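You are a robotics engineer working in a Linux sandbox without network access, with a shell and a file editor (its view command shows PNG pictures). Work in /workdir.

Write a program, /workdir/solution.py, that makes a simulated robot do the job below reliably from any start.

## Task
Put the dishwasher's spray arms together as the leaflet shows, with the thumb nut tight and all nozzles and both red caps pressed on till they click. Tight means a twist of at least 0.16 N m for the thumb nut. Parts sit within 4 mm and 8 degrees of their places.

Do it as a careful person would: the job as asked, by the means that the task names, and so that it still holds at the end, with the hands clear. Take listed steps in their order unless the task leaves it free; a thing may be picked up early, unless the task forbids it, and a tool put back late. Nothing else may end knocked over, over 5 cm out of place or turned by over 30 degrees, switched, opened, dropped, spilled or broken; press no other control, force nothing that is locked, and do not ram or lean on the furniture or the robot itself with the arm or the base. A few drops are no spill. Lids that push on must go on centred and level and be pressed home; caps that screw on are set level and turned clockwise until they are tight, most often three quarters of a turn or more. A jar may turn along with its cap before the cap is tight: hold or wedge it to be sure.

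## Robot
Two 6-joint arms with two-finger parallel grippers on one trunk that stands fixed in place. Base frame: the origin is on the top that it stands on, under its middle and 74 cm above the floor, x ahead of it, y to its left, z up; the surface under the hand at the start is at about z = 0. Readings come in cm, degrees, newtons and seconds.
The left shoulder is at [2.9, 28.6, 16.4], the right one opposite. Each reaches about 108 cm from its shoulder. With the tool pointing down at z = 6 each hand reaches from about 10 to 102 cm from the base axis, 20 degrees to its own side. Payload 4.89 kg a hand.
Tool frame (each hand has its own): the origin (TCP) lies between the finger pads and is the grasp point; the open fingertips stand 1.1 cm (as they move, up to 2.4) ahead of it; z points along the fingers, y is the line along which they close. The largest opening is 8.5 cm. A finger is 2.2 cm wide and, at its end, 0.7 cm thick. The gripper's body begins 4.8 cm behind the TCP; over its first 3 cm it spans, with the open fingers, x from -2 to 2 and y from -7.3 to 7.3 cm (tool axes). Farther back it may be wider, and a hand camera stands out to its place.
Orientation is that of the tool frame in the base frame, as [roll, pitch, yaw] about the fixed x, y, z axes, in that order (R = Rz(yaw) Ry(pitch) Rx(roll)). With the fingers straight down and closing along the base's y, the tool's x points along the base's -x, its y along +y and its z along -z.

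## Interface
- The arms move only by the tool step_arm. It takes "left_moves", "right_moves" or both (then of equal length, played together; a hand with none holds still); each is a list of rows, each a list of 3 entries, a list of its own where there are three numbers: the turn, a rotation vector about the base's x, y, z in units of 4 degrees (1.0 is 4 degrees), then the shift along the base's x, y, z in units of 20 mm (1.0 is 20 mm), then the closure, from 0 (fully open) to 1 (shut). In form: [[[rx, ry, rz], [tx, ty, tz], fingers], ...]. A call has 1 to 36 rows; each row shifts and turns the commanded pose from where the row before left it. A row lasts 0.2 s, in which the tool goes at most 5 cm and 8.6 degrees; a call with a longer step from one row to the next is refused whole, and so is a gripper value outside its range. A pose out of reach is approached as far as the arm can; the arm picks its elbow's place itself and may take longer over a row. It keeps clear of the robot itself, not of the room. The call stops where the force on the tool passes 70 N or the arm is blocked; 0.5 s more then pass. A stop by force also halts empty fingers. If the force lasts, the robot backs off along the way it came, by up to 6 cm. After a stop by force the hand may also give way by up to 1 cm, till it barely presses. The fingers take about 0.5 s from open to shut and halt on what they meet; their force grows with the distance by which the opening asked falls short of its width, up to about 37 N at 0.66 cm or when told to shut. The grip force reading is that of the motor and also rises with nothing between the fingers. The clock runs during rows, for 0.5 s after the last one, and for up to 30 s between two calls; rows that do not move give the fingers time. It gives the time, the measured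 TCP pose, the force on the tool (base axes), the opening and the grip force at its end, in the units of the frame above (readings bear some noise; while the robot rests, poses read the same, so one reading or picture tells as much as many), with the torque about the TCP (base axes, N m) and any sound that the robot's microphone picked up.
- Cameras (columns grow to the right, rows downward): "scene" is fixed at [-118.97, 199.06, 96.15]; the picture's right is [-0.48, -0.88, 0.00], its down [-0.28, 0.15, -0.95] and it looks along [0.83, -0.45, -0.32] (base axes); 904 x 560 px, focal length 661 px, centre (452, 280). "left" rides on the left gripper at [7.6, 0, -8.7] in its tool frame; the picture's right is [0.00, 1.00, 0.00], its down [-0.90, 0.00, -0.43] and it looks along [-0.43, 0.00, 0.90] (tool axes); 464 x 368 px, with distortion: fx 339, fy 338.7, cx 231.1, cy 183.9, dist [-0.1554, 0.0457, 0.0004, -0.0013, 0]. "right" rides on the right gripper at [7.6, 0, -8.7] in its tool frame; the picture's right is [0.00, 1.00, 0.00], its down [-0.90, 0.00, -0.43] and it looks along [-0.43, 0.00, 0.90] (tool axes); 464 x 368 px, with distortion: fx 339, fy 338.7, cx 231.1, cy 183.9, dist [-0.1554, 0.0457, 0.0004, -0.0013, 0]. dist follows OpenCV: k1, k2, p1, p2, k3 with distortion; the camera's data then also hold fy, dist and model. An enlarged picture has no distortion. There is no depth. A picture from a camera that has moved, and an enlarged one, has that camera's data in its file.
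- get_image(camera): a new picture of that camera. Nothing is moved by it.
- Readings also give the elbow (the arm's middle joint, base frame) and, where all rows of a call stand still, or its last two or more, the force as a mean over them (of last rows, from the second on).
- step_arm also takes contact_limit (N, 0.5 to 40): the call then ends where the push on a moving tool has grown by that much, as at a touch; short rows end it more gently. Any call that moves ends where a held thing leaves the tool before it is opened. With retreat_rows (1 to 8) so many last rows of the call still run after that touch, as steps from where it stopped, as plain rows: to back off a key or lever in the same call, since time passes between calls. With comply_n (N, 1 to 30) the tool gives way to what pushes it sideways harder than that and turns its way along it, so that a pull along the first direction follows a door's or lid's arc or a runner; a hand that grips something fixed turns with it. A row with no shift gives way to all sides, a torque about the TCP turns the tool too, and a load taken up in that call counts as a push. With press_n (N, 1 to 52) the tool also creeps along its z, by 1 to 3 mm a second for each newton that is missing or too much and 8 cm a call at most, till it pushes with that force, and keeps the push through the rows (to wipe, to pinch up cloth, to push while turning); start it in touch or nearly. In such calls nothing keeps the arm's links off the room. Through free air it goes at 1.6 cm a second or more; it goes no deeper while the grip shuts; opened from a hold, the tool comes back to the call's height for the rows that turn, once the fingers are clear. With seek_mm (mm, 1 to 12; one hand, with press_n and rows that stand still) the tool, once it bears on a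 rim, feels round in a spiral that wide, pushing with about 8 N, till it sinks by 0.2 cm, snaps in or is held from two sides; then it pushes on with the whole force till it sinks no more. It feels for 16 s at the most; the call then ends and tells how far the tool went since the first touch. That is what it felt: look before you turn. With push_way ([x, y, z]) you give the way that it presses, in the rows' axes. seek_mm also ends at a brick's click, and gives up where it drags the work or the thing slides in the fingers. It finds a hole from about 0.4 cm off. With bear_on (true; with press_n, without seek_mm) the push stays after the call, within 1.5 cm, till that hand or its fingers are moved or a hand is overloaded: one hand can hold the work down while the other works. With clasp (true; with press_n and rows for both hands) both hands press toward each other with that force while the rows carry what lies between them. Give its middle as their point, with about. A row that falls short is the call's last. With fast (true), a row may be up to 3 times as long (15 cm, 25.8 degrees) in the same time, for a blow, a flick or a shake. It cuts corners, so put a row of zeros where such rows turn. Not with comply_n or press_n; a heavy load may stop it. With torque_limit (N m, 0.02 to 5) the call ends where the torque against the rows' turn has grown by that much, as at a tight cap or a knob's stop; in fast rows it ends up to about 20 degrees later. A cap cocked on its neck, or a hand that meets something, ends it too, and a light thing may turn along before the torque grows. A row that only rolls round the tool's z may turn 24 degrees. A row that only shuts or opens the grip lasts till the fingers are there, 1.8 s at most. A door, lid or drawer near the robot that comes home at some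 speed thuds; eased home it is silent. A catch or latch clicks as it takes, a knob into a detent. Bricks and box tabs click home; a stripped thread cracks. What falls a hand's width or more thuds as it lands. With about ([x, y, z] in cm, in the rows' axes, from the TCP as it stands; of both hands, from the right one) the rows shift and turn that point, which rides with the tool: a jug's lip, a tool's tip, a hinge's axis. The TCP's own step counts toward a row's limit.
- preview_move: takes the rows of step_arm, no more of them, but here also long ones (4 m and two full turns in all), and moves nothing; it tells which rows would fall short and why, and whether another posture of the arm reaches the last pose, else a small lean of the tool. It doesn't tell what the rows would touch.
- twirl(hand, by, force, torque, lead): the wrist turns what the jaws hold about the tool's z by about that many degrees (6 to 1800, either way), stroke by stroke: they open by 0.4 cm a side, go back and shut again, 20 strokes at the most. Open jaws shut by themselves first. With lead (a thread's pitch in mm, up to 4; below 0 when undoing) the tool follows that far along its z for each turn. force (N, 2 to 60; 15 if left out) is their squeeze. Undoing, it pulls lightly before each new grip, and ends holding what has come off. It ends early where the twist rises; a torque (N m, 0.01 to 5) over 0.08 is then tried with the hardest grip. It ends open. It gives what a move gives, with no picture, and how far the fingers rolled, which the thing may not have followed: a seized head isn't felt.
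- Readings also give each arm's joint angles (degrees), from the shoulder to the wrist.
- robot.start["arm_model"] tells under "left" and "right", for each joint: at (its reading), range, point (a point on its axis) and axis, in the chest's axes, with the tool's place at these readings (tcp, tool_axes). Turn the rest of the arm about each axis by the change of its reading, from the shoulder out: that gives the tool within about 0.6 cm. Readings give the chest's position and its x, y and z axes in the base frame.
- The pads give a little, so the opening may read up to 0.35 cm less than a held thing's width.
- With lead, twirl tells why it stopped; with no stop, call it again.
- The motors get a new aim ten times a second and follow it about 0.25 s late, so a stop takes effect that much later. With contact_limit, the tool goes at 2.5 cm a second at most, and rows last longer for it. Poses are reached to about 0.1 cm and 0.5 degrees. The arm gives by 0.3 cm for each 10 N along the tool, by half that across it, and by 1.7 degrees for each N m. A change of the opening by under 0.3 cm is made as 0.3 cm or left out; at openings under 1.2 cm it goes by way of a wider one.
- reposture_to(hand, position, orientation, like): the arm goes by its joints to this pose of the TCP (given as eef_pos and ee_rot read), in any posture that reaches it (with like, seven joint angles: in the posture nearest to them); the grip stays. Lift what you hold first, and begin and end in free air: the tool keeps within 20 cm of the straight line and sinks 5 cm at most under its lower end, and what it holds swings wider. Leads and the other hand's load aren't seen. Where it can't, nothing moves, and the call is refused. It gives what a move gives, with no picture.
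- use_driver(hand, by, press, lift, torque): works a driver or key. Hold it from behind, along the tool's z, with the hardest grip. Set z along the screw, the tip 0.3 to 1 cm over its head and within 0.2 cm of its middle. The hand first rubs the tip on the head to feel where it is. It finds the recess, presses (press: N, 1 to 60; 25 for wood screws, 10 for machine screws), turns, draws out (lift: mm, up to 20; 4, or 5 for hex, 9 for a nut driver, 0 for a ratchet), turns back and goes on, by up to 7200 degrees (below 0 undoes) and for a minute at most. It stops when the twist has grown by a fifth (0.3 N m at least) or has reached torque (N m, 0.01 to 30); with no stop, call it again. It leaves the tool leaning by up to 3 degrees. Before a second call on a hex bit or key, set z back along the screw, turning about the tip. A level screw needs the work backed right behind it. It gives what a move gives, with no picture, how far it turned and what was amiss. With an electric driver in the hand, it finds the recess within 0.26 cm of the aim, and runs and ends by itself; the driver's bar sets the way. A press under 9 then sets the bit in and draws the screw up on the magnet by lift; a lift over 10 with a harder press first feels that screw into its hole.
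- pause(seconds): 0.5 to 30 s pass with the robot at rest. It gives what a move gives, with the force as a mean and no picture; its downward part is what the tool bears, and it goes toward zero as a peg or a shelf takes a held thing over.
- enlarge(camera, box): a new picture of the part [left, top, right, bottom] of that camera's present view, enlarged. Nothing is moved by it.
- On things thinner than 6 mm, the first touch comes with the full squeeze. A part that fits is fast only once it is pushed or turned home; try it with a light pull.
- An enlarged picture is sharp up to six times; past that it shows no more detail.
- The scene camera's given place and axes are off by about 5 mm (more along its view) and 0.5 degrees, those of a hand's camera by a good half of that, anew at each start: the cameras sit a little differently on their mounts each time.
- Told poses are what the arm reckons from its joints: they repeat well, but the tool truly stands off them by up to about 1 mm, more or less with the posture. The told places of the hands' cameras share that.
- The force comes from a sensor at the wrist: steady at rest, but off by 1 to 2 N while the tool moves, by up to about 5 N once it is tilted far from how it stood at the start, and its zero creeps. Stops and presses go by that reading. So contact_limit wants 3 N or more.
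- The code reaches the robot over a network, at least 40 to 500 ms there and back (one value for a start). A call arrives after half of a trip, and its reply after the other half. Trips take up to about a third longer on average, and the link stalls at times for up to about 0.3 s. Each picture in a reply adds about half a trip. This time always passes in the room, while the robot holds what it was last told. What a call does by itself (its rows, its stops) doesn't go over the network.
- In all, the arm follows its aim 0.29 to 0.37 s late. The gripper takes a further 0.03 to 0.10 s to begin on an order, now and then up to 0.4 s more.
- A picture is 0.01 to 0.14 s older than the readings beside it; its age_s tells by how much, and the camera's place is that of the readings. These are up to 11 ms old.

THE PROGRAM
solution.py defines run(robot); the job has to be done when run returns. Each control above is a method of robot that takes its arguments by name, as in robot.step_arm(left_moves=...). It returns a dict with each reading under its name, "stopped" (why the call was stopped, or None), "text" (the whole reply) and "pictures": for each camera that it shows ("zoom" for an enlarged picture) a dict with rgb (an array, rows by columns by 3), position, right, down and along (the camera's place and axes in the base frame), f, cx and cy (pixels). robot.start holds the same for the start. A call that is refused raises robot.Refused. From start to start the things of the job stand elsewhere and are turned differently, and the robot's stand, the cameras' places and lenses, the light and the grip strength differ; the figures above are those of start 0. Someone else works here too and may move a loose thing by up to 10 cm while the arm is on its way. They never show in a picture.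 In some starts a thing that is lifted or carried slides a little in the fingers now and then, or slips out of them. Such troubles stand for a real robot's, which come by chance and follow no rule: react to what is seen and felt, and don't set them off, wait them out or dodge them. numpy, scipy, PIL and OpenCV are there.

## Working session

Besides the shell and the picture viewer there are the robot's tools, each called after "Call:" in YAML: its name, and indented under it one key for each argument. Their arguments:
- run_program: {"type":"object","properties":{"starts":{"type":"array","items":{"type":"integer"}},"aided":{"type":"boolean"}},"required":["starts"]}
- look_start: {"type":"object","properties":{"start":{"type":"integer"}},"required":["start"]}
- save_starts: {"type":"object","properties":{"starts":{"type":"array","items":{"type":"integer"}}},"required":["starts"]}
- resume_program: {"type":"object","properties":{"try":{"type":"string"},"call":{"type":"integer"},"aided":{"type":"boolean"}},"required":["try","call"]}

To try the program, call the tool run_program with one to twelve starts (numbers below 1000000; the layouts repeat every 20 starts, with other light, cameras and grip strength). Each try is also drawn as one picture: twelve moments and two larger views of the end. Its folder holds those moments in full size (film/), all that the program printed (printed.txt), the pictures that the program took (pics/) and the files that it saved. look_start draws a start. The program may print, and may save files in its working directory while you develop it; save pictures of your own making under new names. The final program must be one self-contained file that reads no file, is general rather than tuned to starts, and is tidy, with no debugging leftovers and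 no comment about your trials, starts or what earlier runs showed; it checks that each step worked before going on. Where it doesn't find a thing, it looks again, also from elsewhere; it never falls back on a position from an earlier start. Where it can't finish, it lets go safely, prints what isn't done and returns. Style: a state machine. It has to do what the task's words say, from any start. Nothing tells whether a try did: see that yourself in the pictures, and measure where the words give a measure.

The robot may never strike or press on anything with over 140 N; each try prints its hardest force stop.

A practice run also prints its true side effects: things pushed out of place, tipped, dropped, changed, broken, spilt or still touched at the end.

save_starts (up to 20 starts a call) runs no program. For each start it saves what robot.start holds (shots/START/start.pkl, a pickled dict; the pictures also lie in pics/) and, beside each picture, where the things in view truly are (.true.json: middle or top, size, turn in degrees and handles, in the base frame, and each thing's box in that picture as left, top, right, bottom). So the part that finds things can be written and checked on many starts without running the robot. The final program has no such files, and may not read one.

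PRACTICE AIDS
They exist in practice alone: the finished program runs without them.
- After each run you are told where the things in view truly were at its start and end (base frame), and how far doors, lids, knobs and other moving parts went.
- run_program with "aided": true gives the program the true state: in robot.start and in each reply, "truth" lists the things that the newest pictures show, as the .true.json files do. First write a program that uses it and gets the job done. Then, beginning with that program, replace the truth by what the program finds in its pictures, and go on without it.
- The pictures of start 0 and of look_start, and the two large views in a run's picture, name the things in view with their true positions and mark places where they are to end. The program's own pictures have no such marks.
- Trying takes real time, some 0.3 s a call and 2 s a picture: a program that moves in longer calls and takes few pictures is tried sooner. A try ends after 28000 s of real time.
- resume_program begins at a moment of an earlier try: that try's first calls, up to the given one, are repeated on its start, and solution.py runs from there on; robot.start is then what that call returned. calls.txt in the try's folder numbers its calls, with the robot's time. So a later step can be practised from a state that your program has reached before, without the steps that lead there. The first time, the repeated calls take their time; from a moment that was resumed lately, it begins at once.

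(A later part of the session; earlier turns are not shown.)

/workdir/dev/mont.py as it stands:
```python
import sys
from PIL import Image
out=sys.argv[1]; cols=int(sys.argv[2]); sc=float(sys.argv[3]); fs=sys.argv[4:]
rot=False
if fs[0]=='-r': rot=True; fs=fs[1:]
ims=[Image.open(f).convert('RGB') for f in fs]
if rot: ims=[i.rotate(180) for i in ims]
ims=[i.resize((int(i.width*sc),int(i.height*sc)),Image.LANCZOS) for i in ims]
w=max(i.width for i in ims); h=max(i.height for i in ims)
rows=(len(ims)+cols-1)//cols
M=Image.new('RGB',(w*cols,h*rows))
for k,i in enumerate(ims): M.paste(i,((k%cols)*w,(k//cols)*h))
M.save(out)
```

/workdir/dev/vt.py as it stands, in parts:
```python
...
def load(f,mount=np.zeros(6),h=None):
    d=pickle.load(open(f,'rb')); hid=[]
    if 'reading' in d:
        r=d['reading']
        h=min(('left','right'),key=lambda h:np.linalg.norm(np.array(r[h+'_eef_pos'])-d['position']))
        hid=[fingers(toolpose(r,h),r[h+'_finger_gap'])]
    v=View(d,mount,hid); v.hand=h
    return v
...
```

View /workdir/start0/pics/000_scene.png

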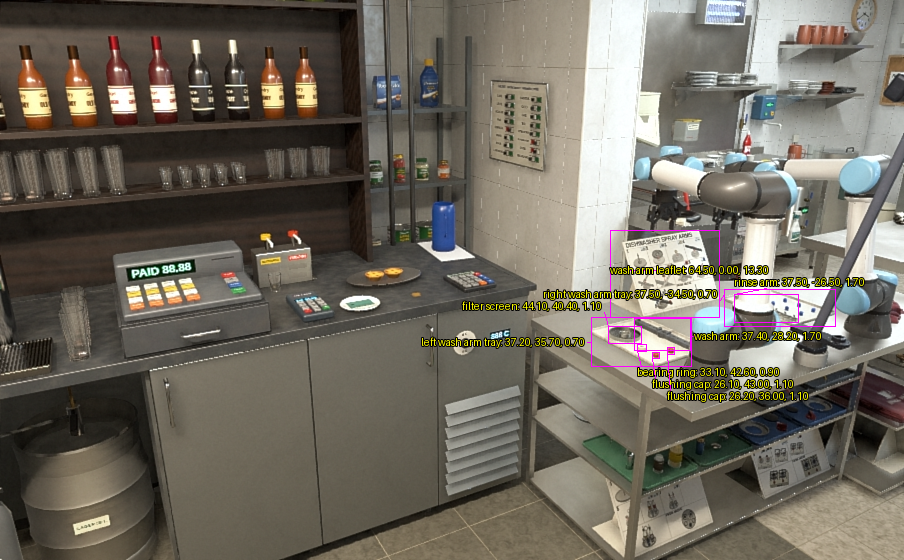

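```bash
cd /workdir && python dev/mont.py /tmp/m.png 4 1 runs/014_start21/{left_survey,left_cal0,left_cal1,left_cal2,right_survey,right_cal0,right_cal1,right_cal2,mid0,mid1,foot0,foot1}.png; python - <<'E'
import pickle
T=pickle.load(open('/workdir/runs/014_start21/truth.pkl','rb'))
for k in ('left_survey','right_survey','mid0','mid1'):
    L=T[k]; L=L['things'] if isinstance(L,dict) else L
    print(k)
    for t in L: print('  ',{a:b for a,b in t.items() if a not in('box',)})
E
```

```text
left_survey
   {'name': 'spindle foot', 'centre': [35.6, -15.9, 4.6], 'size': [12.0, 12.0, 9.1], 'yaw': -175.0, 'tilt': 0, 'foot_top_z': [0.0, 9.1]}
   {'name': 'filter screen', 'centre': [38.9, 30.8, 1.1], 'size': [11.0, 11.0, 1.4], 'yaw': -93.0, 'tilt': 0, 'foot_top_z': [0.4, 1.8]}
   {'name': 'bearing ring', 'centre': [28.1, 33.8, 0.9], 'size': [2.9, 2.9, 1.0], 'yaw': -93.0, 'tilt': 0, 'foot_top_z': [0.4, 1.4]}
   {'name': 'wash arm', 'centre': [31.4, 19.2, 1.7], 'size': [28.0, 3.9, 2.6], 'yaw': -3.0, 'tilt': 0, 'foot_top_z': [0.4, 3.1]}
   {'name': 'rinse arm', 'centre': [32.5, -36.5, 1.7], 'size': [3.2, 28.2, 2.5], 'yaw': -90.0, 'tilt': 0, 'foot_top_z': [0.4, 2.9]}
   {'name': 'flushing cap', 'centre': [21.1, 34.7, 1.1], 'size': [2.1, 2.1, 1.4], 'yaw': -3.0, 'tilt': 0, 'foot_top_z': [0.4, 1.9]}
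   {'name': 'flushing cap', 'centre': [20.8, 27.7, 1.1], 'size': [2.1, 2.1, 1.4], 'yaw': -3.0, 'tilt': 0, 'foot_top_z': [0.4, 1.9]}
   {'name': 'left wash arm tray', 'centre': [31.7, 26.7, 0.7], 'size': [26.5, 32.5, 1.4], 'yaw': -93.0, 'tilt': 0, 'foot_top_z': [0.0, 1.4]}
   {'name': 'red staff t-shirt', 'centre': [13.8, -73.7, 4.4], 'corners': [[20.9, -64.6, 0.3], [-1.0, -67.3, 0.7], [3.6, -82.1, 0.2], [21.3, -80.1, 6.1]], 'top_z': 14.4, 'own_corners': [[12.9, -64.3, 0.5], [15.7, -74.7, 0.2], [0.8, -65.6, 1.2], [19.7, -66.7, 0.1]], 'lies_open': 0.12, 'neck': [10.5, -84.8, 0.5]}
right_survey
   {'name': 'spindle foot', 'centre': [35.6, -15.9, 4.6], 'size': [12.0, 12.0, 9.1], 'yaw': -175.0, 'tilt': 0, 'foot_top_z': [0.0, 9.1]}
   {'name': 'filter screen', 'centre': [38.9, 30.8, 1.1], 'size': [11.0, 11.0, 1.4], 'yaw': -93.0, 'tilt': 0, 'foot_top_z': [0.4, 1.8]}
   {'name': 'bearing ring', 'centre': [28.1, 33.8, 0.9], 'size': [2.9, 2.9, 1.0], 'yaw': -93.0, 'tilt': 0, 'foot_top_z': [0.4, 1.4]}
   {'name': 'wash arm', 'centre': [31.4, 19.2, 1.7], 'size': [28.0, 3.9, 2.6], 'yaw': -3.0, 'tilt': 0, 'foot_top_z': [0.4, 3.1]}
   {'name': 'rinse arm', 'centre': [32.5, -36.5, 1.7], 'size': [3.2, 28.2, 2.5], 'yaw': -90.0, 'tilt': 0, 'foot_top_z': [0.4, 2.9]}
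   {'name': 'thumb nut', 'centre': [42.5, -48.0, 1.2], 'size': [2.9, 2.9, 1.5], 'yaw': 0.0, 'tilt': 0, 'foot_top_z': [0.4, 1.9]}
   {'name': 'rinse nozzle', 'centre': [22.0, -44.0, 1.3], 'size': [1.5, 1.5, 1.7], 'yaw': 0.0, 'tilt': 0, 'foot_top_z': [0.4, 2.1]}
   {'name': 'rinse nozzle', 'centre': [22.0, -51.5, 1.3], 'size': [1.5, 1.5, 1.7], 'yaw': 0.0, 'tilt': 0, 'foot_top_z': [0.4, 2.1]}
   {'name': 'rinse nozzle', 'centre': [28.2, -44.0, 1.3], 'size': [1.5, 1.5, 1.7], 'yaw': 0.0, 'tilt': 0, 'foot_top_z': [0.4, 2.1]}
   {'name': 'rinse nozzle', 'centre': [28.2, -51.5, 1.3], 'size': [1.5, 1.5, 1.7], 'yaw': 0.0, 'tilt': 0, 'foot_top_z': [0.4, 2.1]}
   {'name': 'rinse nozzle', 'centre': [34.4, -44.0, 1.3], 'size': [1.5, 1.5, 1.7], 'yaw': 0.0, 'tilt': 0, 'foot_top_z': [0.4, 2.1]}
   {'name': 'rinse nozzle', 'centre': [34.4, -51.5, 1.3], 'size': [1.5, 1.5, 1.7], 'yaw': 0.0, 'tilt': 0, 'foot_top_z': [0.4, 2.1]}
   {'name': 'flushing cap', 'centre': [21.1, 34.7, 1.1], 'size': [2.1, 2.1, 1.4], 'yaw': -3.0, 'tilt': 0, 'foot_top_z': [0.4, 1.9]}
   {'name': 'flushing cap', 'centre': [20.8, 27.7, 1.1], 'size': [2.1, 2.1, 1.4], 'yaw': -3.0, 'tilt': 0, 'foot_top_z': [0.4, 1.9]}
   {'name': 'right wash arm tray', 'centre': [32.5, -44.5, 0.7], 'size': [26.5, 32.5, 1.4], 'yaw': -90.0, 'tilt': 0, 'foot_top_z': [0.0, 1.4]}
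   {'name': 'left wash arm tray', 'centre': [31.7, 26.7, 0.7], 'size': [26.5, 32.5, 1.4], 'yaw': -93.0, 'tilt': 0, 'foot_top_z': [0.0, 1.4]}
mid0
   {'name': 'spindle foot', 'centre': [35.6, -15.9, 4.6], 'size': [12.0, 12.0, 9.1], 'yaw': -175.0, 'tilt': 0, 'foot_top_z': [0.0, 9.1]}
   {'name': 'filter screen', 'centre': [38.9, 30.8, 1.1], 'size': [11.0, 11.0, 1.4], 'yaw': -93.0, 'tilt': 0, 'foot_top_z': [0.4, 1.8]}
   {'name': 'bearing ring', 'centre': [28.1, 33.8, 0.9], 'size': [2.9, 2.9, 1.0], 'yaw': -93.0, 'tilt': 0, 'foot_top_z': [0.4, 1.4]}
   {'name': 'wash arm', 'centre': [31.4, 19.2, 1.7], 'size': [28.0, 3.9, 2.6], 'yaw': -3.0, 'tilt': 0, 'foot_top_z': [0.4, 3.1]}
   {'name': 'rinse arm', 'centre': [32.5, -36.5, 1.7], 'size': [3.2, 28.2, 2.5], 'yaw': -90.0, 'tilt': 0, 'foot_top_z': [0.4, 2.9]}
   {'name': 'flushing cap', 'centre': [21.1, 34.7, 1.1], 'size': [2.1, 2.1, 1.4], 'yaw': -3.0, 'tilt': 0, 'foot_top_z': [0.4, 1.9]}
   {'name': 'flushing cap', 'centre': [20.8, 27.7, 1.1], 'size': [2.1, 2.1, 1.4], 'yaw': -3.0, 'tilt': 0, 'foot_top_z': [0.4, 1.9]}
   {'name': 'left wash arm tray', 'centre': [31.7, 26.7, 0.7], 'size': [26.5, 32.5, 1.4], 'yaw': -93.0, 'tilt': 0, 'foot_top_z': [0.0, 1.4]}
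   {'name': 'wash arm leaflet', 'centre': [59.5, -10.0, 13.3], 'size': [42.0, 19.3, 26.5], 'yaw': -90.0, 'tilt': 0, 'foot_top_z': [0.0, 26.5]}
mid1
   {'name': 'spindle foot', 'centre': [35.6, -15.9, 4.6], 'size': [12.0, 12.0, 9.1], 'yaw': -175.0, 'tilt': 0, 'foot_top_z': [0.0, 9.1]}
   {'name': 'filter screen', 'centre': [38.9, 30.8, 1.1], 'size': [11.0, 11.0, 1.4], 'yaw': -93.0, 'tilt': 0, 'foot_top_z': [0.4, 1.8]}
   {'name': 'bearing ring', 'centre': [28.1, 33.8, 0.9], 'size': [2.9, 2.9, 1.0], 'yaw': -93.0, 'tilt': 0, 'foot_top_z': [0.4, 1.4]}
   {'name': 'wash arm', 'centre': [31.4, 19.2, 1.7], 'size': [28.0, 3.9, 2.6], 'yaw': -3.0, 'tilt': 0, 'foot_top_z': [0.4, 3.1]}
   {'name': 'rinse arm', 'centre': [32.5, -36.5, 1.7], 'size': [3.2, 28.2, 2.5], 'yaw': -90.0, 'tilt': 0, 'foot_top_z': [0.4, 2.9]}
   {'name': 'flushing cap', 'centre': [21.1, 34.7, 1.1], 'size': [2.1, 2.1, 1.4], 'yaw': -3.0, 'tilt': 0, 'foot_top_z': [0.4, 1.9]}
   {'name': 'flushing cap', 'centre': [20.8, 27.7, 1.1], 'size': [2.1, 2.1, 1.4], 'yaw': -3.0, 'tilt': 0, 'foot_top_z': [0.4, 1.9]}
   {'name': 'left wash arm tray', 'centre': [31.7, 26.7, 0.7], 'size': [26.5, 32.5, 1.4], 'yaw': -93.0, 'tilt': 0, 'foot_top_z': [0.0, 1.4]}
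   {'name': 'wash arm leaflet', 'centre': [59.5, -10.0, 13.3], 'size': [42.0, 19.3, 26.5], 'yaw': -90.0, 'tilt': 0, 'foot_top_z': [0.0, 26.5]}
```

View /tmp/m.png

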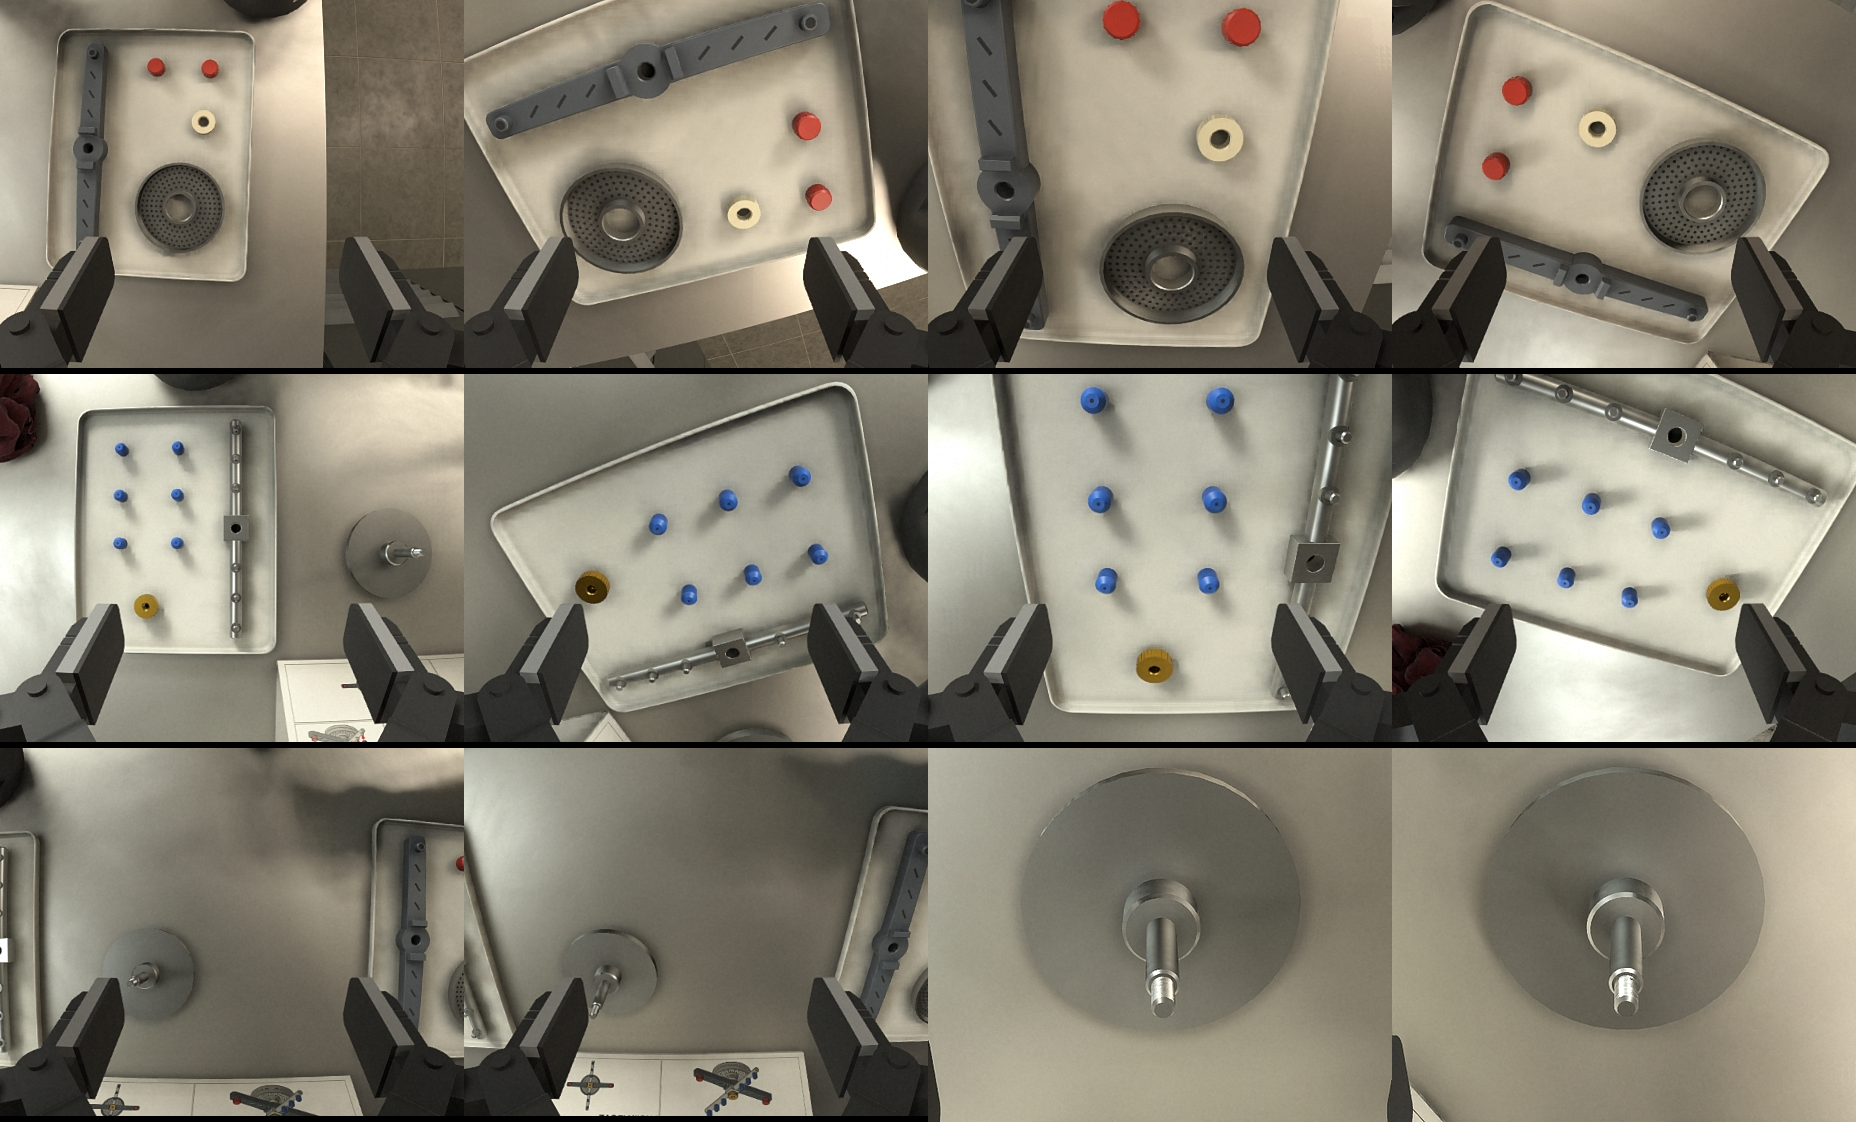

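```bash
cd /workdir && python - <<'E'
import pickle,glob
for d in sorted(glob.glob('runs/014_*')):
    T=pickle.load(open(d+'/truth.pkl','rb')); S={}
    for k,L in T.items():
        L=L['things'] if isinstance(L,dict) else L
        for t in L: S[t['name']]=t
    print(d[-2:],*['%s %s %s|'%(n.split()[0][:5],S[n]['centre'][:2],S[n].get('yaw')) for n in ('spindle foot','wash arm leaflet','left wash arm tray','right wash arm tray','wash arm','rinse arm','thumb nut') if n in S], [n for n in S if n not in ('spindle foot','wash arm leaflet','left wash arm tray','right wash arm tray','wash arm','rinse arm','thumb nut','filter screen','bearing ring','flushing cap','rinse nozzle')])
s=pickle.load(open('shots/0/start.pkl','rb'))
for j in s['arm_model']['left']['joints'] if isinstance(s['arm_model']['left'],dict) and 'joints' in s['arm_model']['left'] else [s['arm_model']['left']]: print(j)
print([k for k in s])
E
grep -v truth runs/013_start0/log.txt | cut -c1-210 | head -70
```

```text
20 spind [27.0, 2.9] -150.0| wash [64.5, 0.0] -90.0| left [37.2, 35.7] -89.0| right [37.5, -34.5] -90.0| wash [37.4, 28.2] 1.0| rinse [37.5, -26.5] -90.0| thumb [47.5, -38.0] 0.0| ['red staff t-shirt']
21 spind [35.6, -15.9] -175.0| wash [59.5, -10.0] -90.0| left [31.7, 26.7] -93.0| right [32.5, -44.5] -90.0| wash [31.4, 19.2] -3.0| rinse [32.5, -36.5] -90.0| thumb [42.5, -48.0] 0.0| ['red staff t-shirt']
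22 spind [27.5, -15.4] 162.0| wash [64.5, -5.0] -90.0| left [37.2, 31.0] -91.0| right [37.5, -39.5] -90.0| wash [37.0, 23.5] -1.0| rinse [37.5, -31.5] -90.0| thumb [47.5, -43.0] 0.0| []
23 spind [21.5, -3.4] -20.0| wash [57.9, -8.6] -92.0| left [33.6, 28.2] -92.0| right [32.5, -44.5] -90.0| wash [33.3, 20.7] -2.0| rinse [32.5, -36.5] -90.0| thumb [42.5, -48.0] 0.0| ['red staff t-shirt']
24 spind [25.2, 8.2] 120.0| wash [59.5, 0.0] -90.0| left [33.1, 36.1] -93.0| right [32.5, -34.5] -90.0| wash [32.7, 28.7] -3.0| rinse [32.5, -26.5] -90.0| thumb [42.5, -38.0] 0.0| []
25 spind [28.1, -4.8] 101.0| wash [64.5, -5.0] -90.0| left [42.0, 33.3] -78.0| right [37.5, -39.5] -90.0| wash [43.5, 26.0] 12.0| rinse [37.5, -31.5] -90.0| thumb [47.5, -43.0] 0.0| []
26 spind [29.9, 0.7] 5.0| wash [64.5, 0.0] -90.0| left [39.1, 36.2] -93.0| right [37.5, -34.5] -90.0| wash [38.7, 28.8] -3.0| rinse [37.5, -26.5] -90.0| thumb [47.5, -38.0] 0.0| []
27 spind [36.7, 2.0] 40.0| wash [64.5, -5.0] -90.0| left [39.9, 32.2] -92.0| right [37.5, -39.5] -90.0| wash [39.6, 24.7] -2.0| rinse [37.5, -31.5] -90.0| thumb [47.5, -43.0] 0.0| []
{'at': [13.07, 3.47, 0.0, 85.42, 88.87, 90.0, 13.06], 'range': [[-170.0, 170.0], [-95.0, 112.0], [0.0, 0.0], [2.0, 164.0], [-66.0, 273.0], [-170.0, 170.0], [-175.0, 175.0]], 'point': [[6.0, 42.0, 0.0], [2.88, 28.56, 0.0], [2.88, 28.56, 0.0], [8.35, 40.74, 42.43], [46.52, 31.88, 43.19], [43.65, 19.51, 43.19], [53.39, 17.24, 33.18]], 'axis': [[0.0, 0.0, -1.0], [0.2261, 0.9741, 0.0], [0.0, 0.0, 0.0], [0.2261, 0.9741, 0.0], [-0.2261, -0.9741, 0.0], [0.9741, -0.2261, -0.0003], [0.0003, 0.0, 1.0]], 'slides': [False, False, False, False, False, False, False], 'tcp': [53.39, 17.24, 18.98], 'tool_axes': [[-1.0, 0.0002, 0.0003], [0.0002, 1.0, 0.0], [-0.0003, 0.0, -1.0]]}
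['stopped', 'text', 'time_s', 'left_eef_pos', 'left_ee_rot', 'left_wrist_force', 'left_wrist_torque', 'left_finger_gap', 'left_grasp_force', 'left_joint angles', 'left_elbow', 'right_eef_pos', 'right_ee_rot', 'right_wrist_force', 'right_wrist_torque', 'right_finger_gap', 'right_grasp_force', 'right_joint angles', 'right_elbow', 'chest position', 'chest axes', 'pictures', 'arm_model']
 r 275.7 [26.86, 2.79, 18.24] [-179.2, -0.3, -113.5] F [0.0, 0.8, -0.6] T [-0.12, 0.01, -0.03] g 4.45 0.0 
 r 278.6 [40.02, -35.06, 25.06] [179.6, 0.0, 179.9] F [-0.5, 0.7, -0.6] T [-0.1, -0.06, -0.01] g 4.45 0.1 
 l 281.1 [19.4, 10.36, 15.0] [179.7, -0.1, 134.4] F [-0.7, 1.2, 0.3] T [-0.16, -0.08, 0.01] g 3.52 0.1 
{'contact_limit': 6} l 284.6 [19.44, 10.44, 8.18] [179.8, -0.1, 134.5] F [0.2, 0.8, 0.4] T [-0.12, 0.02, 0.03] g 3.52 0.2 
over hold l 285.7 [19.44, 10.43, 8.19] [179.8, -0.1, 134.4] F [0.0, 0.5, 0.8] T [-0.11, 0.03, -0.02] g 1.52 36.9 
 r 287.0 [39.46, -34.08, 14.03] [179.8, -0.1, 180.0] F [0.2, 0.6, 0.0] T [-0.1, 0.04, 0.0] g 3.04 0.1 
 r 288.1 [39.41, -34.03, 8.55] [179.8, 0.0, 180.0] F [-0.2, 1.1, 0.2] T [-0.16, -0.02, -0.02] g 3.04 0.1 
 r 289.3 [39.44, -34.05, 6.13] [179.8, 0.0, 180.0] F [-0.3, 0.6, -0.3] T [-0.09, -0.03, 0.02] g 3.04 0.1 
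{'contact_limit': 8} r 291.2 [39.47, -34.06, 3.18] [179.8, 0.0, 180.0] F [-0.3, 0.7, 0.1] T [-0.1, -0.05, 0.0] g 3.04 0.1 
grip rinse nozzle r 292.3 [39.47, -34.06, 3.19] [179.8, 0.0, 180.0] F [-0.8, 0.8, 0.2] T [-0.09, -0.13, -0.01] g 1.47 36.7 
lift r 294.2 [39.41, -34.06, 15.18] [179.8, 0.0, 180.0] F [0.0, 0.9, -0.6] T [-0.13, 0.01, -0.02] g 1.47 36.5 
over r 296.6 [35.62, -6.11, 14.61] [180.0, 0.3, 134.1] F [0.1, 0.6, -0.4] T [-0.08, 0.02, -0.01] g 1.47 37.1 
 r 298.1 [35.73, -6.16, 11.16] [180.0, 0.3, 134.1] F [0.1, 0.6, 0.2] T [-0.1, 0.02, 0.0] g 1.47 36.8 
press R [35.72, -6.16, 11.08] [0.0, 0.6, 2.7] L 8.18 4.1 []
press R [35.74, -6.15, 11.06] [-0.2, 0.6, 4.9] L 8.15 8.6 []
press R [35.8, -6.1, 10.96] [-0.5, 0.2, 8.5] L 8.15 12.4 []
press R [35.79, -6.1, 10.95] [0.7, -1.9, 11.9] L 8.15 15.7 []
press R [35.79, -6.12, 10.94] [0.9, -0.8, 15.0] L 8.14 20.8 []
press R [35.82, -6.13, 10.91] [0.6, -1.1, 19.0] L 8.15 24.2 []
press R [35.86, -6.16, 10.75] [0.1, -2.0, 21.5] L 8.12 26.1 []
press R [35.85, -6.16, 10.72] [1.2, -2.8, 24.5] L 8.09 30.1 []
press R [35.88, -6.17, 10.61] [-0.8, -2.3, 26.1] L 7.98 30.0 []
press R [35.86, -6.16, 10.24] [1.9, -3.2, 21.3] L 7.75 25.7 ['heard: snap']
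     [([35.8, -6.1, 8.3], 1)]
press off R [35.74, -6.19, 10.28] [2.4, -1.2, -0.8] L 8.0 0.5 []
 r 309.7 [35.73, -6.16, 10.34] [179.9, 0.1, 134.0] F [-0.2, 0.5, 0.1] T [-0.06, -0.02, -0.01] g 2.56 0.0 
 r 311.2 [35.69, -6.2, 15.39] [179.8, 0.1, 134.0] F [0.0, 0.6, -0.6] T [-0.07, 0.0, -0.04] g 2.56 0.1 
     [([35.7, -6.1, 8.3], 0)]
 r 314.0 [39.46, -41.49, 14.03] [179.5, -0.1, 179.8] F [-0.2, 0.6, -0.2] T [-0.1, -0.02, 0.0] g 3.04 0.0 
 r 315.1 [39.5, -41.52, 8.6] [179.8, -0.2, 179.8] F [-0.3, 0.5, 0.0] T [-0.08, -0.03, 0.01] g 3.04 0.1 
 r 316.3 [39.46, -41.47, 6.15] [179.8, -0.2, 179.8] F [0.0, 0.6, 0.0] T [-0.09, -0.01, 0.0] g 3.04 0.1 
{'contact_limit': 8} r 318.2 [39.52, -41.51, 3.17] [179.8, -0.1, 179.8] F [0.2, 0.3, -0.1] T [-0.04, 0.04, 0.01] g 3.04 0.0 
grip rinse nozzle r 319.3 [39.52, -41.51, 3.18] [179.8, -0.1, 179.8] F [-0.3, 0.6, 0.3] T [-0.09, -0.07, 0.01] g 1.47 36.9 
lift r 321.4 [39.47, -41.48, 15.17] [179.8, -0.1, 179.8] F [-0.6, 1.1, -0.6] T [-0.17, -0.09, -0.01] g 1.47 37.4 
over r 324.2 [33.03, -3.45, 14.57] [-180.0, 0.1, 133.9] F [-0.1, 0.9, 0.2] T [-0.12, -0.03, -0.02] g 1.47 37.0 
 r 325.8 [33.07, -3.46, 11.21] [-180.0, 0.1, 133.9] F [-0.1, 0.3, -0.2] T [-0.04, -0.02, 0.01] g 1.47 36.5 
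press R [33.1, -3.45, 10.85] [-0.6, 0.1, 4.7] L 7.98 0.9 []
     [([35.7, -6.1, 8.1], 1), ([33.0, -3.3, 8.9], 0)]
press R [33.03, -3.5, 10.92] [-0.4, 1.5, -0.5] L 8.02 0.7 []
 r 328.9 [33.04, -3.5, 10.93] [-180.0, 0.1, 133.9] F [-0.2, 0.4, 0.0] T [-0.05, -0.02, 0.0] g 2.56 0.0 
 r 329.9 [33.06, -3.52, 13.46] [179.9, 0.0, 133.9] F [-0.1, 0.7, -0.7] T [-0.1, 0.0, -0.02] g 2.56 0.1 
 r 331.0 [33.06, -3.51, 13.45] [-180.0, 0.1, 133.9] F [0.2, 0.4, -0.4] T [-0.06, 0.03, -0.03] g 0.0 29.7 
     [([33.0, -3.4, 9.0], 0)]
{'contact_limit': 3} r 333.6 [33.09, -3.46, 12.11] [-180.0, 0.0, 133.9] F [-0.3, 1.0, 0.3] T [-0.13, -0.04, 0.0] g 0.0 30.0 ['stopped in row 9 (right hand): touch']
press R [33.11, -3.46, 12.11] [-0.3, 0.8, 2.5] L 8.01 2.3 []
press R [33.13, -3.52, 12.01] [-0.5, 0.3, 7.2] L 8.03 5.0 []
press R [33.14, -3.53, 11.99] [-0.4, 1.1, 9.4] L 7.99 8.6 []
press R [33.22, -3.46, 11.95] [-0.9, 0.1, 13.5] L 8.05 9.1 []
press R [33.2, -3.43, 11.95] [0.1, 0.6, 17.0] L 8.03 11.1 []
press R [33.24, -3.41, 11.92] [-1.4, 0.3, 21.3] L 8.03 14.2 []
press R [33.2, -3.41, 11.93] [-0.2, 0.8, 24.1] L 8.0 17.0 []
press R [33.24, -3.38, 11.89] [-0.7, -0.4, 29.2] L 8.01 20.1 []
press R [33.2, -3.46, 11.45] [-0.4, -2.2, 24.1] L 7.87 18.6 ['heard: snap']
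     [([33.1, -3.4, 8.3], 3)]
press off R [33.07, -3.54, 11.46] [-0.1, 0.9, 0.5] L 7.99 0.3 []
 r 344.7 [33.06, -3.55, 16.47] [179.9, 0.1, 133.9] F [-0.1, 0.7, -0.8] T [-0.1, -0.01, -0.03] g 0.0 29.7 
     [([35.7, -6.1, 8.1], 1), ([33.0, -3.4, 8.2], 2)]
 r 347.3 [33.2, -34.09, 14.0] [179.7, 0.2, 179.8] F [-0.1, 1.1, -0.5] T [-0.16, 0.0, 0.0] g 3.01 0.1 
 r 348.4 [33.25, -34.09, 8.51] [179.9, 0.1, 179.7] F [0.2, 0.8, 0.1] T [-0.1, 0.04, 0.01] g 3.01 0.0 
 r 349.6 [33.2, -34.06, 6.09] [179.9, 0.1, 179.7] F [-0.2, 0.6, 0.1] T [-0.09, -0.04, 0.0] g 3.01 0.1 
{'contact_limit': 8} r 351.5 [33.23, -34.05, 3.07] [179.9, 0.2, 179.7] F [-0.3, 0.7, -0.1] T [-0.1, -0.04, 0.0] g 3.01 0.0 
grip rinse nozzle r 352.6 [33.23, -34.05, 3.08] [179.9, 0.2, 179.7] F [0.0, 0.3, 0.3] T [-0.05, 0.01, 0.0] g 1.47 37.4 
lift r 354.5 [33.18, -34.08, 15.07] [179.9, 0.1, 179.7] F [-0.1, 0.7, -0.6] T [-0.11, 0.0, -0.01] g 1.47 37.5 
over r 357.2 [30.41, -0.84, 14.45] [179.9, 0.2, 179.7] F [-0.1, 0.6, -0.1] T [-0.08, -0.03, -0.01] g 1.47 36.7 
 r 358.7 [30.44, -0.86, 11.06] [179.9, 0.2, 179.7] F [-0.1, 0.4, -0.4] T [-0.07, 0.0, 0.02] g 1.47 36.8 
{'press_n': 8, 'comply_n': 1} r 360.6 [30.48, -0.83, 10.76] [179.8, 0.3, 179.7] F [-0.7, 0.1, 8.0] T [-0.09, 0.02, 0.02] g 1.47 37.3 
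{'press_n': 16, 'comply_n': 1} r 362.5 [30.5, -0.79, 10.61] [179.7, 0.3, 179.7] F [-1.1, 0.7, 14.6] T [-0.08, 0.06, 0.0] g 1.47 36.8 
{'press_n': 24, 'comply_n': 1} r 364.4 [30.46, -0.74, 10.4] [179.6, 0.6, 179.7] F [0.3, -0.4, 23.3] T [-0.09, 0.0, 0.0] g 1.47 36.9 
{'press_n': 32, 'comply_n': 1} r 366.3 [30.52, -0.78, 9.85] [179.4, 0.3, 179.7] F [0.5, -0.9, 29.5] T [-0.05, 0.01, 0.01] g 1.47 36.8 ['heard: snap']
     [([30.5, -0.8, 8.1], 2), ([33.2, -3.4, 8.0], 2)]
```

```bash
cd /workdir && grep -n "twirl\|twist\|roll" runs/008_start0/log.txt | cut -c1-600 | head; python - <<'E'
import pickle,glob
for f in sorted(glob.glob('shots/*/start.pkl')):
    s=pickle.load(open(f,'rb'))
    print(f,s['left_eef_pos'],s['left_ee_rot'],s['left_joint angles'],s['right_eef_pos'],s['right_ee_rot'],s['right_joint angles'])
print({k:(v if k!='rgb' else v.shape) for k,v in s['pictures']['left'].items()})
print(s['arm_model']['right'])
d=pickle.load(open('runs/014_start21/foot0.pkl','rb')); print({k:(v if k!='rgb' else v.shape) for k,v in d.items() if k!='reading'}); print(d['reading']['text'])
E
ls runs/007_start0 runs/008_start0 runs/013_start0 runs/005_start0| head -120 | tr '\n' ' '
```

```text
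76:twirl r 177.9 [26.93, 2.82, 10.67] [179.2, 0.1, 80.6] F [0.1, 0.2, 0.0] T [-0.03, 0.01, 0.0] g 4.45 0.1 ['fingers rolled: 1000.0', 'strokes: 7']
80:twirl r 240.6 [26.92, 2.74, 10.31] [-180.0, 0.3, 80.7] F [0.0, 0.4, -0.1] T [-0.06, 0.01, 0.01] g 4.45 0.1 ['fingers rolled: 900.0', 'strokes: 6']
84:twirl r 274.6 [26.87, 2.77, 10.23] [-179.2, -0.4, -113.5] F [-0.1, 0.5, -0.3] T [-0.07, 0.01, 0.0] g 4.45 0.1 ['fingers rolled: 229.0', 'strokes: 4', 'stopped: the twist at the wrist rose to the torque asked for']
shots/0/start.pkl [53.38, 17.24, 35.38] [180.0, 0.0, -180.0] [13.1, 3.5, 0.0, 85.4, 88.9, 90.0, 13.1] [58.52, -23.65, 29.33] [180.0, 0.0, 180.0] [5.3, 6.9, 0.0, 90.5, 97.4, 90.0, 5.3]
shots/1/start.pkl [38.84, -1.24, 37.11] [-180.0, 0.0, -180.0] [38.5, 4.7, 0.0, 81.6, 86.3, 90.0, 38.5] [25.64, -90.97, 35.74] [180.0, 0.0, 180.0] [-82.8, 2.5, 0.0, 85.9, 88.4, 90.0, -82.8]
shots/2/start.pkl [55.89, 5.1, 28.54] [180.0, 0.1, 180.0] [24.0, 15.9, 0.0, 80.8, 96.7, 90.0, 24.0] [47.44, -43.14, 33.35] [180.0, 0.0, -180.0] [-20.4, -13.5, 0.0, 103.8, 90.2, 90.0, -20.4]
shots/3/start.pkl [46.59, 8.93, 35.04] [180.0, 0.0, 179.9] [24.3, 1.9, 0.0, 87.6, 89.4, 90.0, 24.2] [30.59, -88.73, 30.14] [180.0, 0.0, 179.9] [-77.0, 2.9, 0.0, 93.8, 96.7, 90.0, -76.9]
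shots/4/start.pkl [54.21, 36.06, 36.8] [-180.0, 0.0, 180.0] [-9.0, -3.3, 0.0, 90.1, 86.8, 90.0, -9.0] [52.47, -20.03, 33.93] [179.9, 0.0, 179.9] [10.1, 0.6, 0.0, 90.6, 91.2, 89.9, 10.2]
shots/5/start.pkl [54.54, 13.16, 33.26] [180.0, 0.0, 180.0] [17.0, 7.7, 0.0, 83.9, 91.5, 90.0, 17.0] [60.72, -35.92, 32.57] [-179.8, 0.1, 180.0] [-7.7, 5.7, 0.0, 87.2, 92.9, 90.2, -7.7]
shots/6/start.pkl [57.86, 26.04, 33.43] [-180.0, 0.1, 179.9] [2.8, 4.5, 0.0, 87.2, 91.8, 90.0, 2.7] [52.63, -19.25, 34.04] [-180.0, -0.1, -179.9] [11.0, 1.3, 0.0, 89.6, 90.8, 90.0, 11.0]
shots/7/start.pkl [61.87, 25.4, 31.89] [-180.0, 0.1, -179.9] [3.2, 10.2, 0.0, 83.0, 93.2, 90.0, 3.3] [50.79, -23.77, 33.68] [180.0, 0.1, 179.9] [6.1, -3.7, 0.0, 95.1, 91.4, 90.0, 6.1]
{'position': array([54.13, 25.5 , 40.45]), 'right': array([-5.e-04,  1.e+00, -4.e-04]), 'down': array([9.021e-01, 6.000e-04, 4.315e-01]), 'along': array([ 4.315e-01, -2.000e-04, -9.021e-01]), 'f': 339.0, 'cx': 231.1, 'cy': 183.9, 'fy': 338.7, 'dist': array([-0.1554,  0.0457,  0.0004, -0.0013,  0.    ]), 'model': 'radial', 'age_s': 0.022, 'rgb': (368, 464, 3)}
{'at': [6.05, -3.7, 0.0, 95.06, 91.42, 89.99, 6.13], 'range': [[-170.0, 170.0], [-95.0, 112.0], [0.0, 0.0], [2.0, 164.0], [-66.0, 273.0], [-170.0, 170.0], [-175.0, 175.0]], 'point': [[6.0, -42.0, 0.0], [4.54, -28.28, 0.0], [4.54, -28.28, 0.0], [3.2, -41.59, 42.41], [42.17, -37.46, 41.49], [40.83, -24.83, 41.49], [50.78, -23.77, 31.5]], 'axis': [[0.0, 0.0, 1.0], [-0.1054, 0.9944, 0.0], [0.0, 0.0, 0.0], [-0.1054, 0.9944, 0.0], [0.1054, -0.9944, 0.0], [-0.9944, -0.1054, -0.0012], [0.0012, 0.0003, -1.0]], 'slides': [False, False, False, False, False, False, False], 'tcp': [50.8, -23.77, 17.29], 'tool_axes': [[-1.0, 0.0013, -0.0012], [0.0013, 1.0, 0.0003], [0.0012, 0.0003, -1.0]]}
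{'position': array([ 24.21, -15.92,  27.5 ]), 'right': array([3.2e-03, 1.0e+00, 7.0e-04]), 'down': array([ 0.904 , -0.0031,  0.4275]), 'along': array([ 4.275e-01, -7.000e-04, -9.040e-01]), 'f': 675.7, 'cx': 229.6, 'cy': 194.0, 'age_s': 0.12, 'rgb': (374, 464, 3)}
time_s: 48.5
left_eef_pos: [35.9, 36.91, 29.96]
left_ee_rot: [-179.9, 0.2, 179.8]
left_wrist_force: [0.0, -0.1, -0.4]
left_mean force: [-0.19, -0.09, -0.41]
left_wrist_torque: [0.02, 0.0, 0.0]
left_finger_gap: 8.52
left_grasp_force: 0.1
left_joint angles: [-16.7, -31.2, 0.0, 119.2, 88.1, 89.9, -16.8]
left_elbow: [-14.9, 35.0, 52.79]
right_eef_pos: [31.83, -16.03, 18.76]
right_ee_rot: [179.9, -0.1, 179.9]
right_wrist_force: [-0.7, -0.4, -0.7]
right_mean force: [-0.58, -0.24, -0.82]
right_wrist_torque: [0.06, -0.1, 0.0]
right_finger_gap: 8.52
right_grasp_force: 0.1
right_joint angles: [23.6, -17.1, 0.0, 128.1, 110.9, 89.8, 23.7]
right_elbow: [-5.71, -46.39, 57.0]
right joints allow a turn about the tool's z of: [150.0, -190.0]
chest position: [0.01, -0.0, 16.39]
chest axes: [[1.0, 0.0, 0.0], [0.0, 1.0, 0.0], [0.0, 0.0, 1.0]]
runs/005_start0: calls.txt cap.pkl cap.png film film.png foot.pkl foot.png footboss.pkl footboss.png foottip.pkl foottip.png noz.pkl noz.png noz_top.pkl noz_top.png nut.pkl nut.png nut_top.pkl nut_top.png pics printed.txt ring.pkl ring.png ring_top.pkl ring_top.png rinseend.pkl rinseend.png rinseend_top.pkl rinseend_top.png rinsehub.pkl rinsehub.png rinsehub_top.pkl rinsehub_top.png screen.pkl screen.png screen_top.pkl screen_top.png solution.py washend.pkl washend.png washend_top.pkl washend_top.png washhub.pkl washhub.png washhub_top.pkl washhub_top.png  runs/007_start0: calls.txt done_ring.pkl done_ring.png done_rinse.pkl done_rinse.png done_screen.pkl done_screen.png done_wash.pkl done_wash.png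 film film.png held_bear.pkl held_bear.png held_filt.pkl held_filt.png held_rins.pkl held_rins.png held_thum.pkl held_thum.png held_wash.pkl held_wash.png log.txt on_nut.pkl on_nut.png over_nut.pkl over_nut.png over_ring.pkl over_ring.png over_rinse.pkl over_rinse.png over_screen.pkl over_screen.png over_wash.pkl over_wash.png pick_bear15.pkl pick_bear15.png pick_filt3.pkl pick_filt3.png pick_rins38.pkl pick_rins38.png pick_thum49.pkl pick_thum49.png pick_wash26.pkl pick_wash26.png pics printed.txt solution.py  runs/008_start0: calls.txt done_rinse.pkl done_rinse.png done_screen.pkl done_screen.png film film.png log.txt low_screen.pkl low_screen.png on_nut.pkl on_nut.png over_nut.pkl over_nut.png over_screen.pkl over_screen.png pick_bear13.pkl pick_bear13.png pick_filt3.pkl pick_filt3.png pick_rins40.pkl pick_rins40.png 
```

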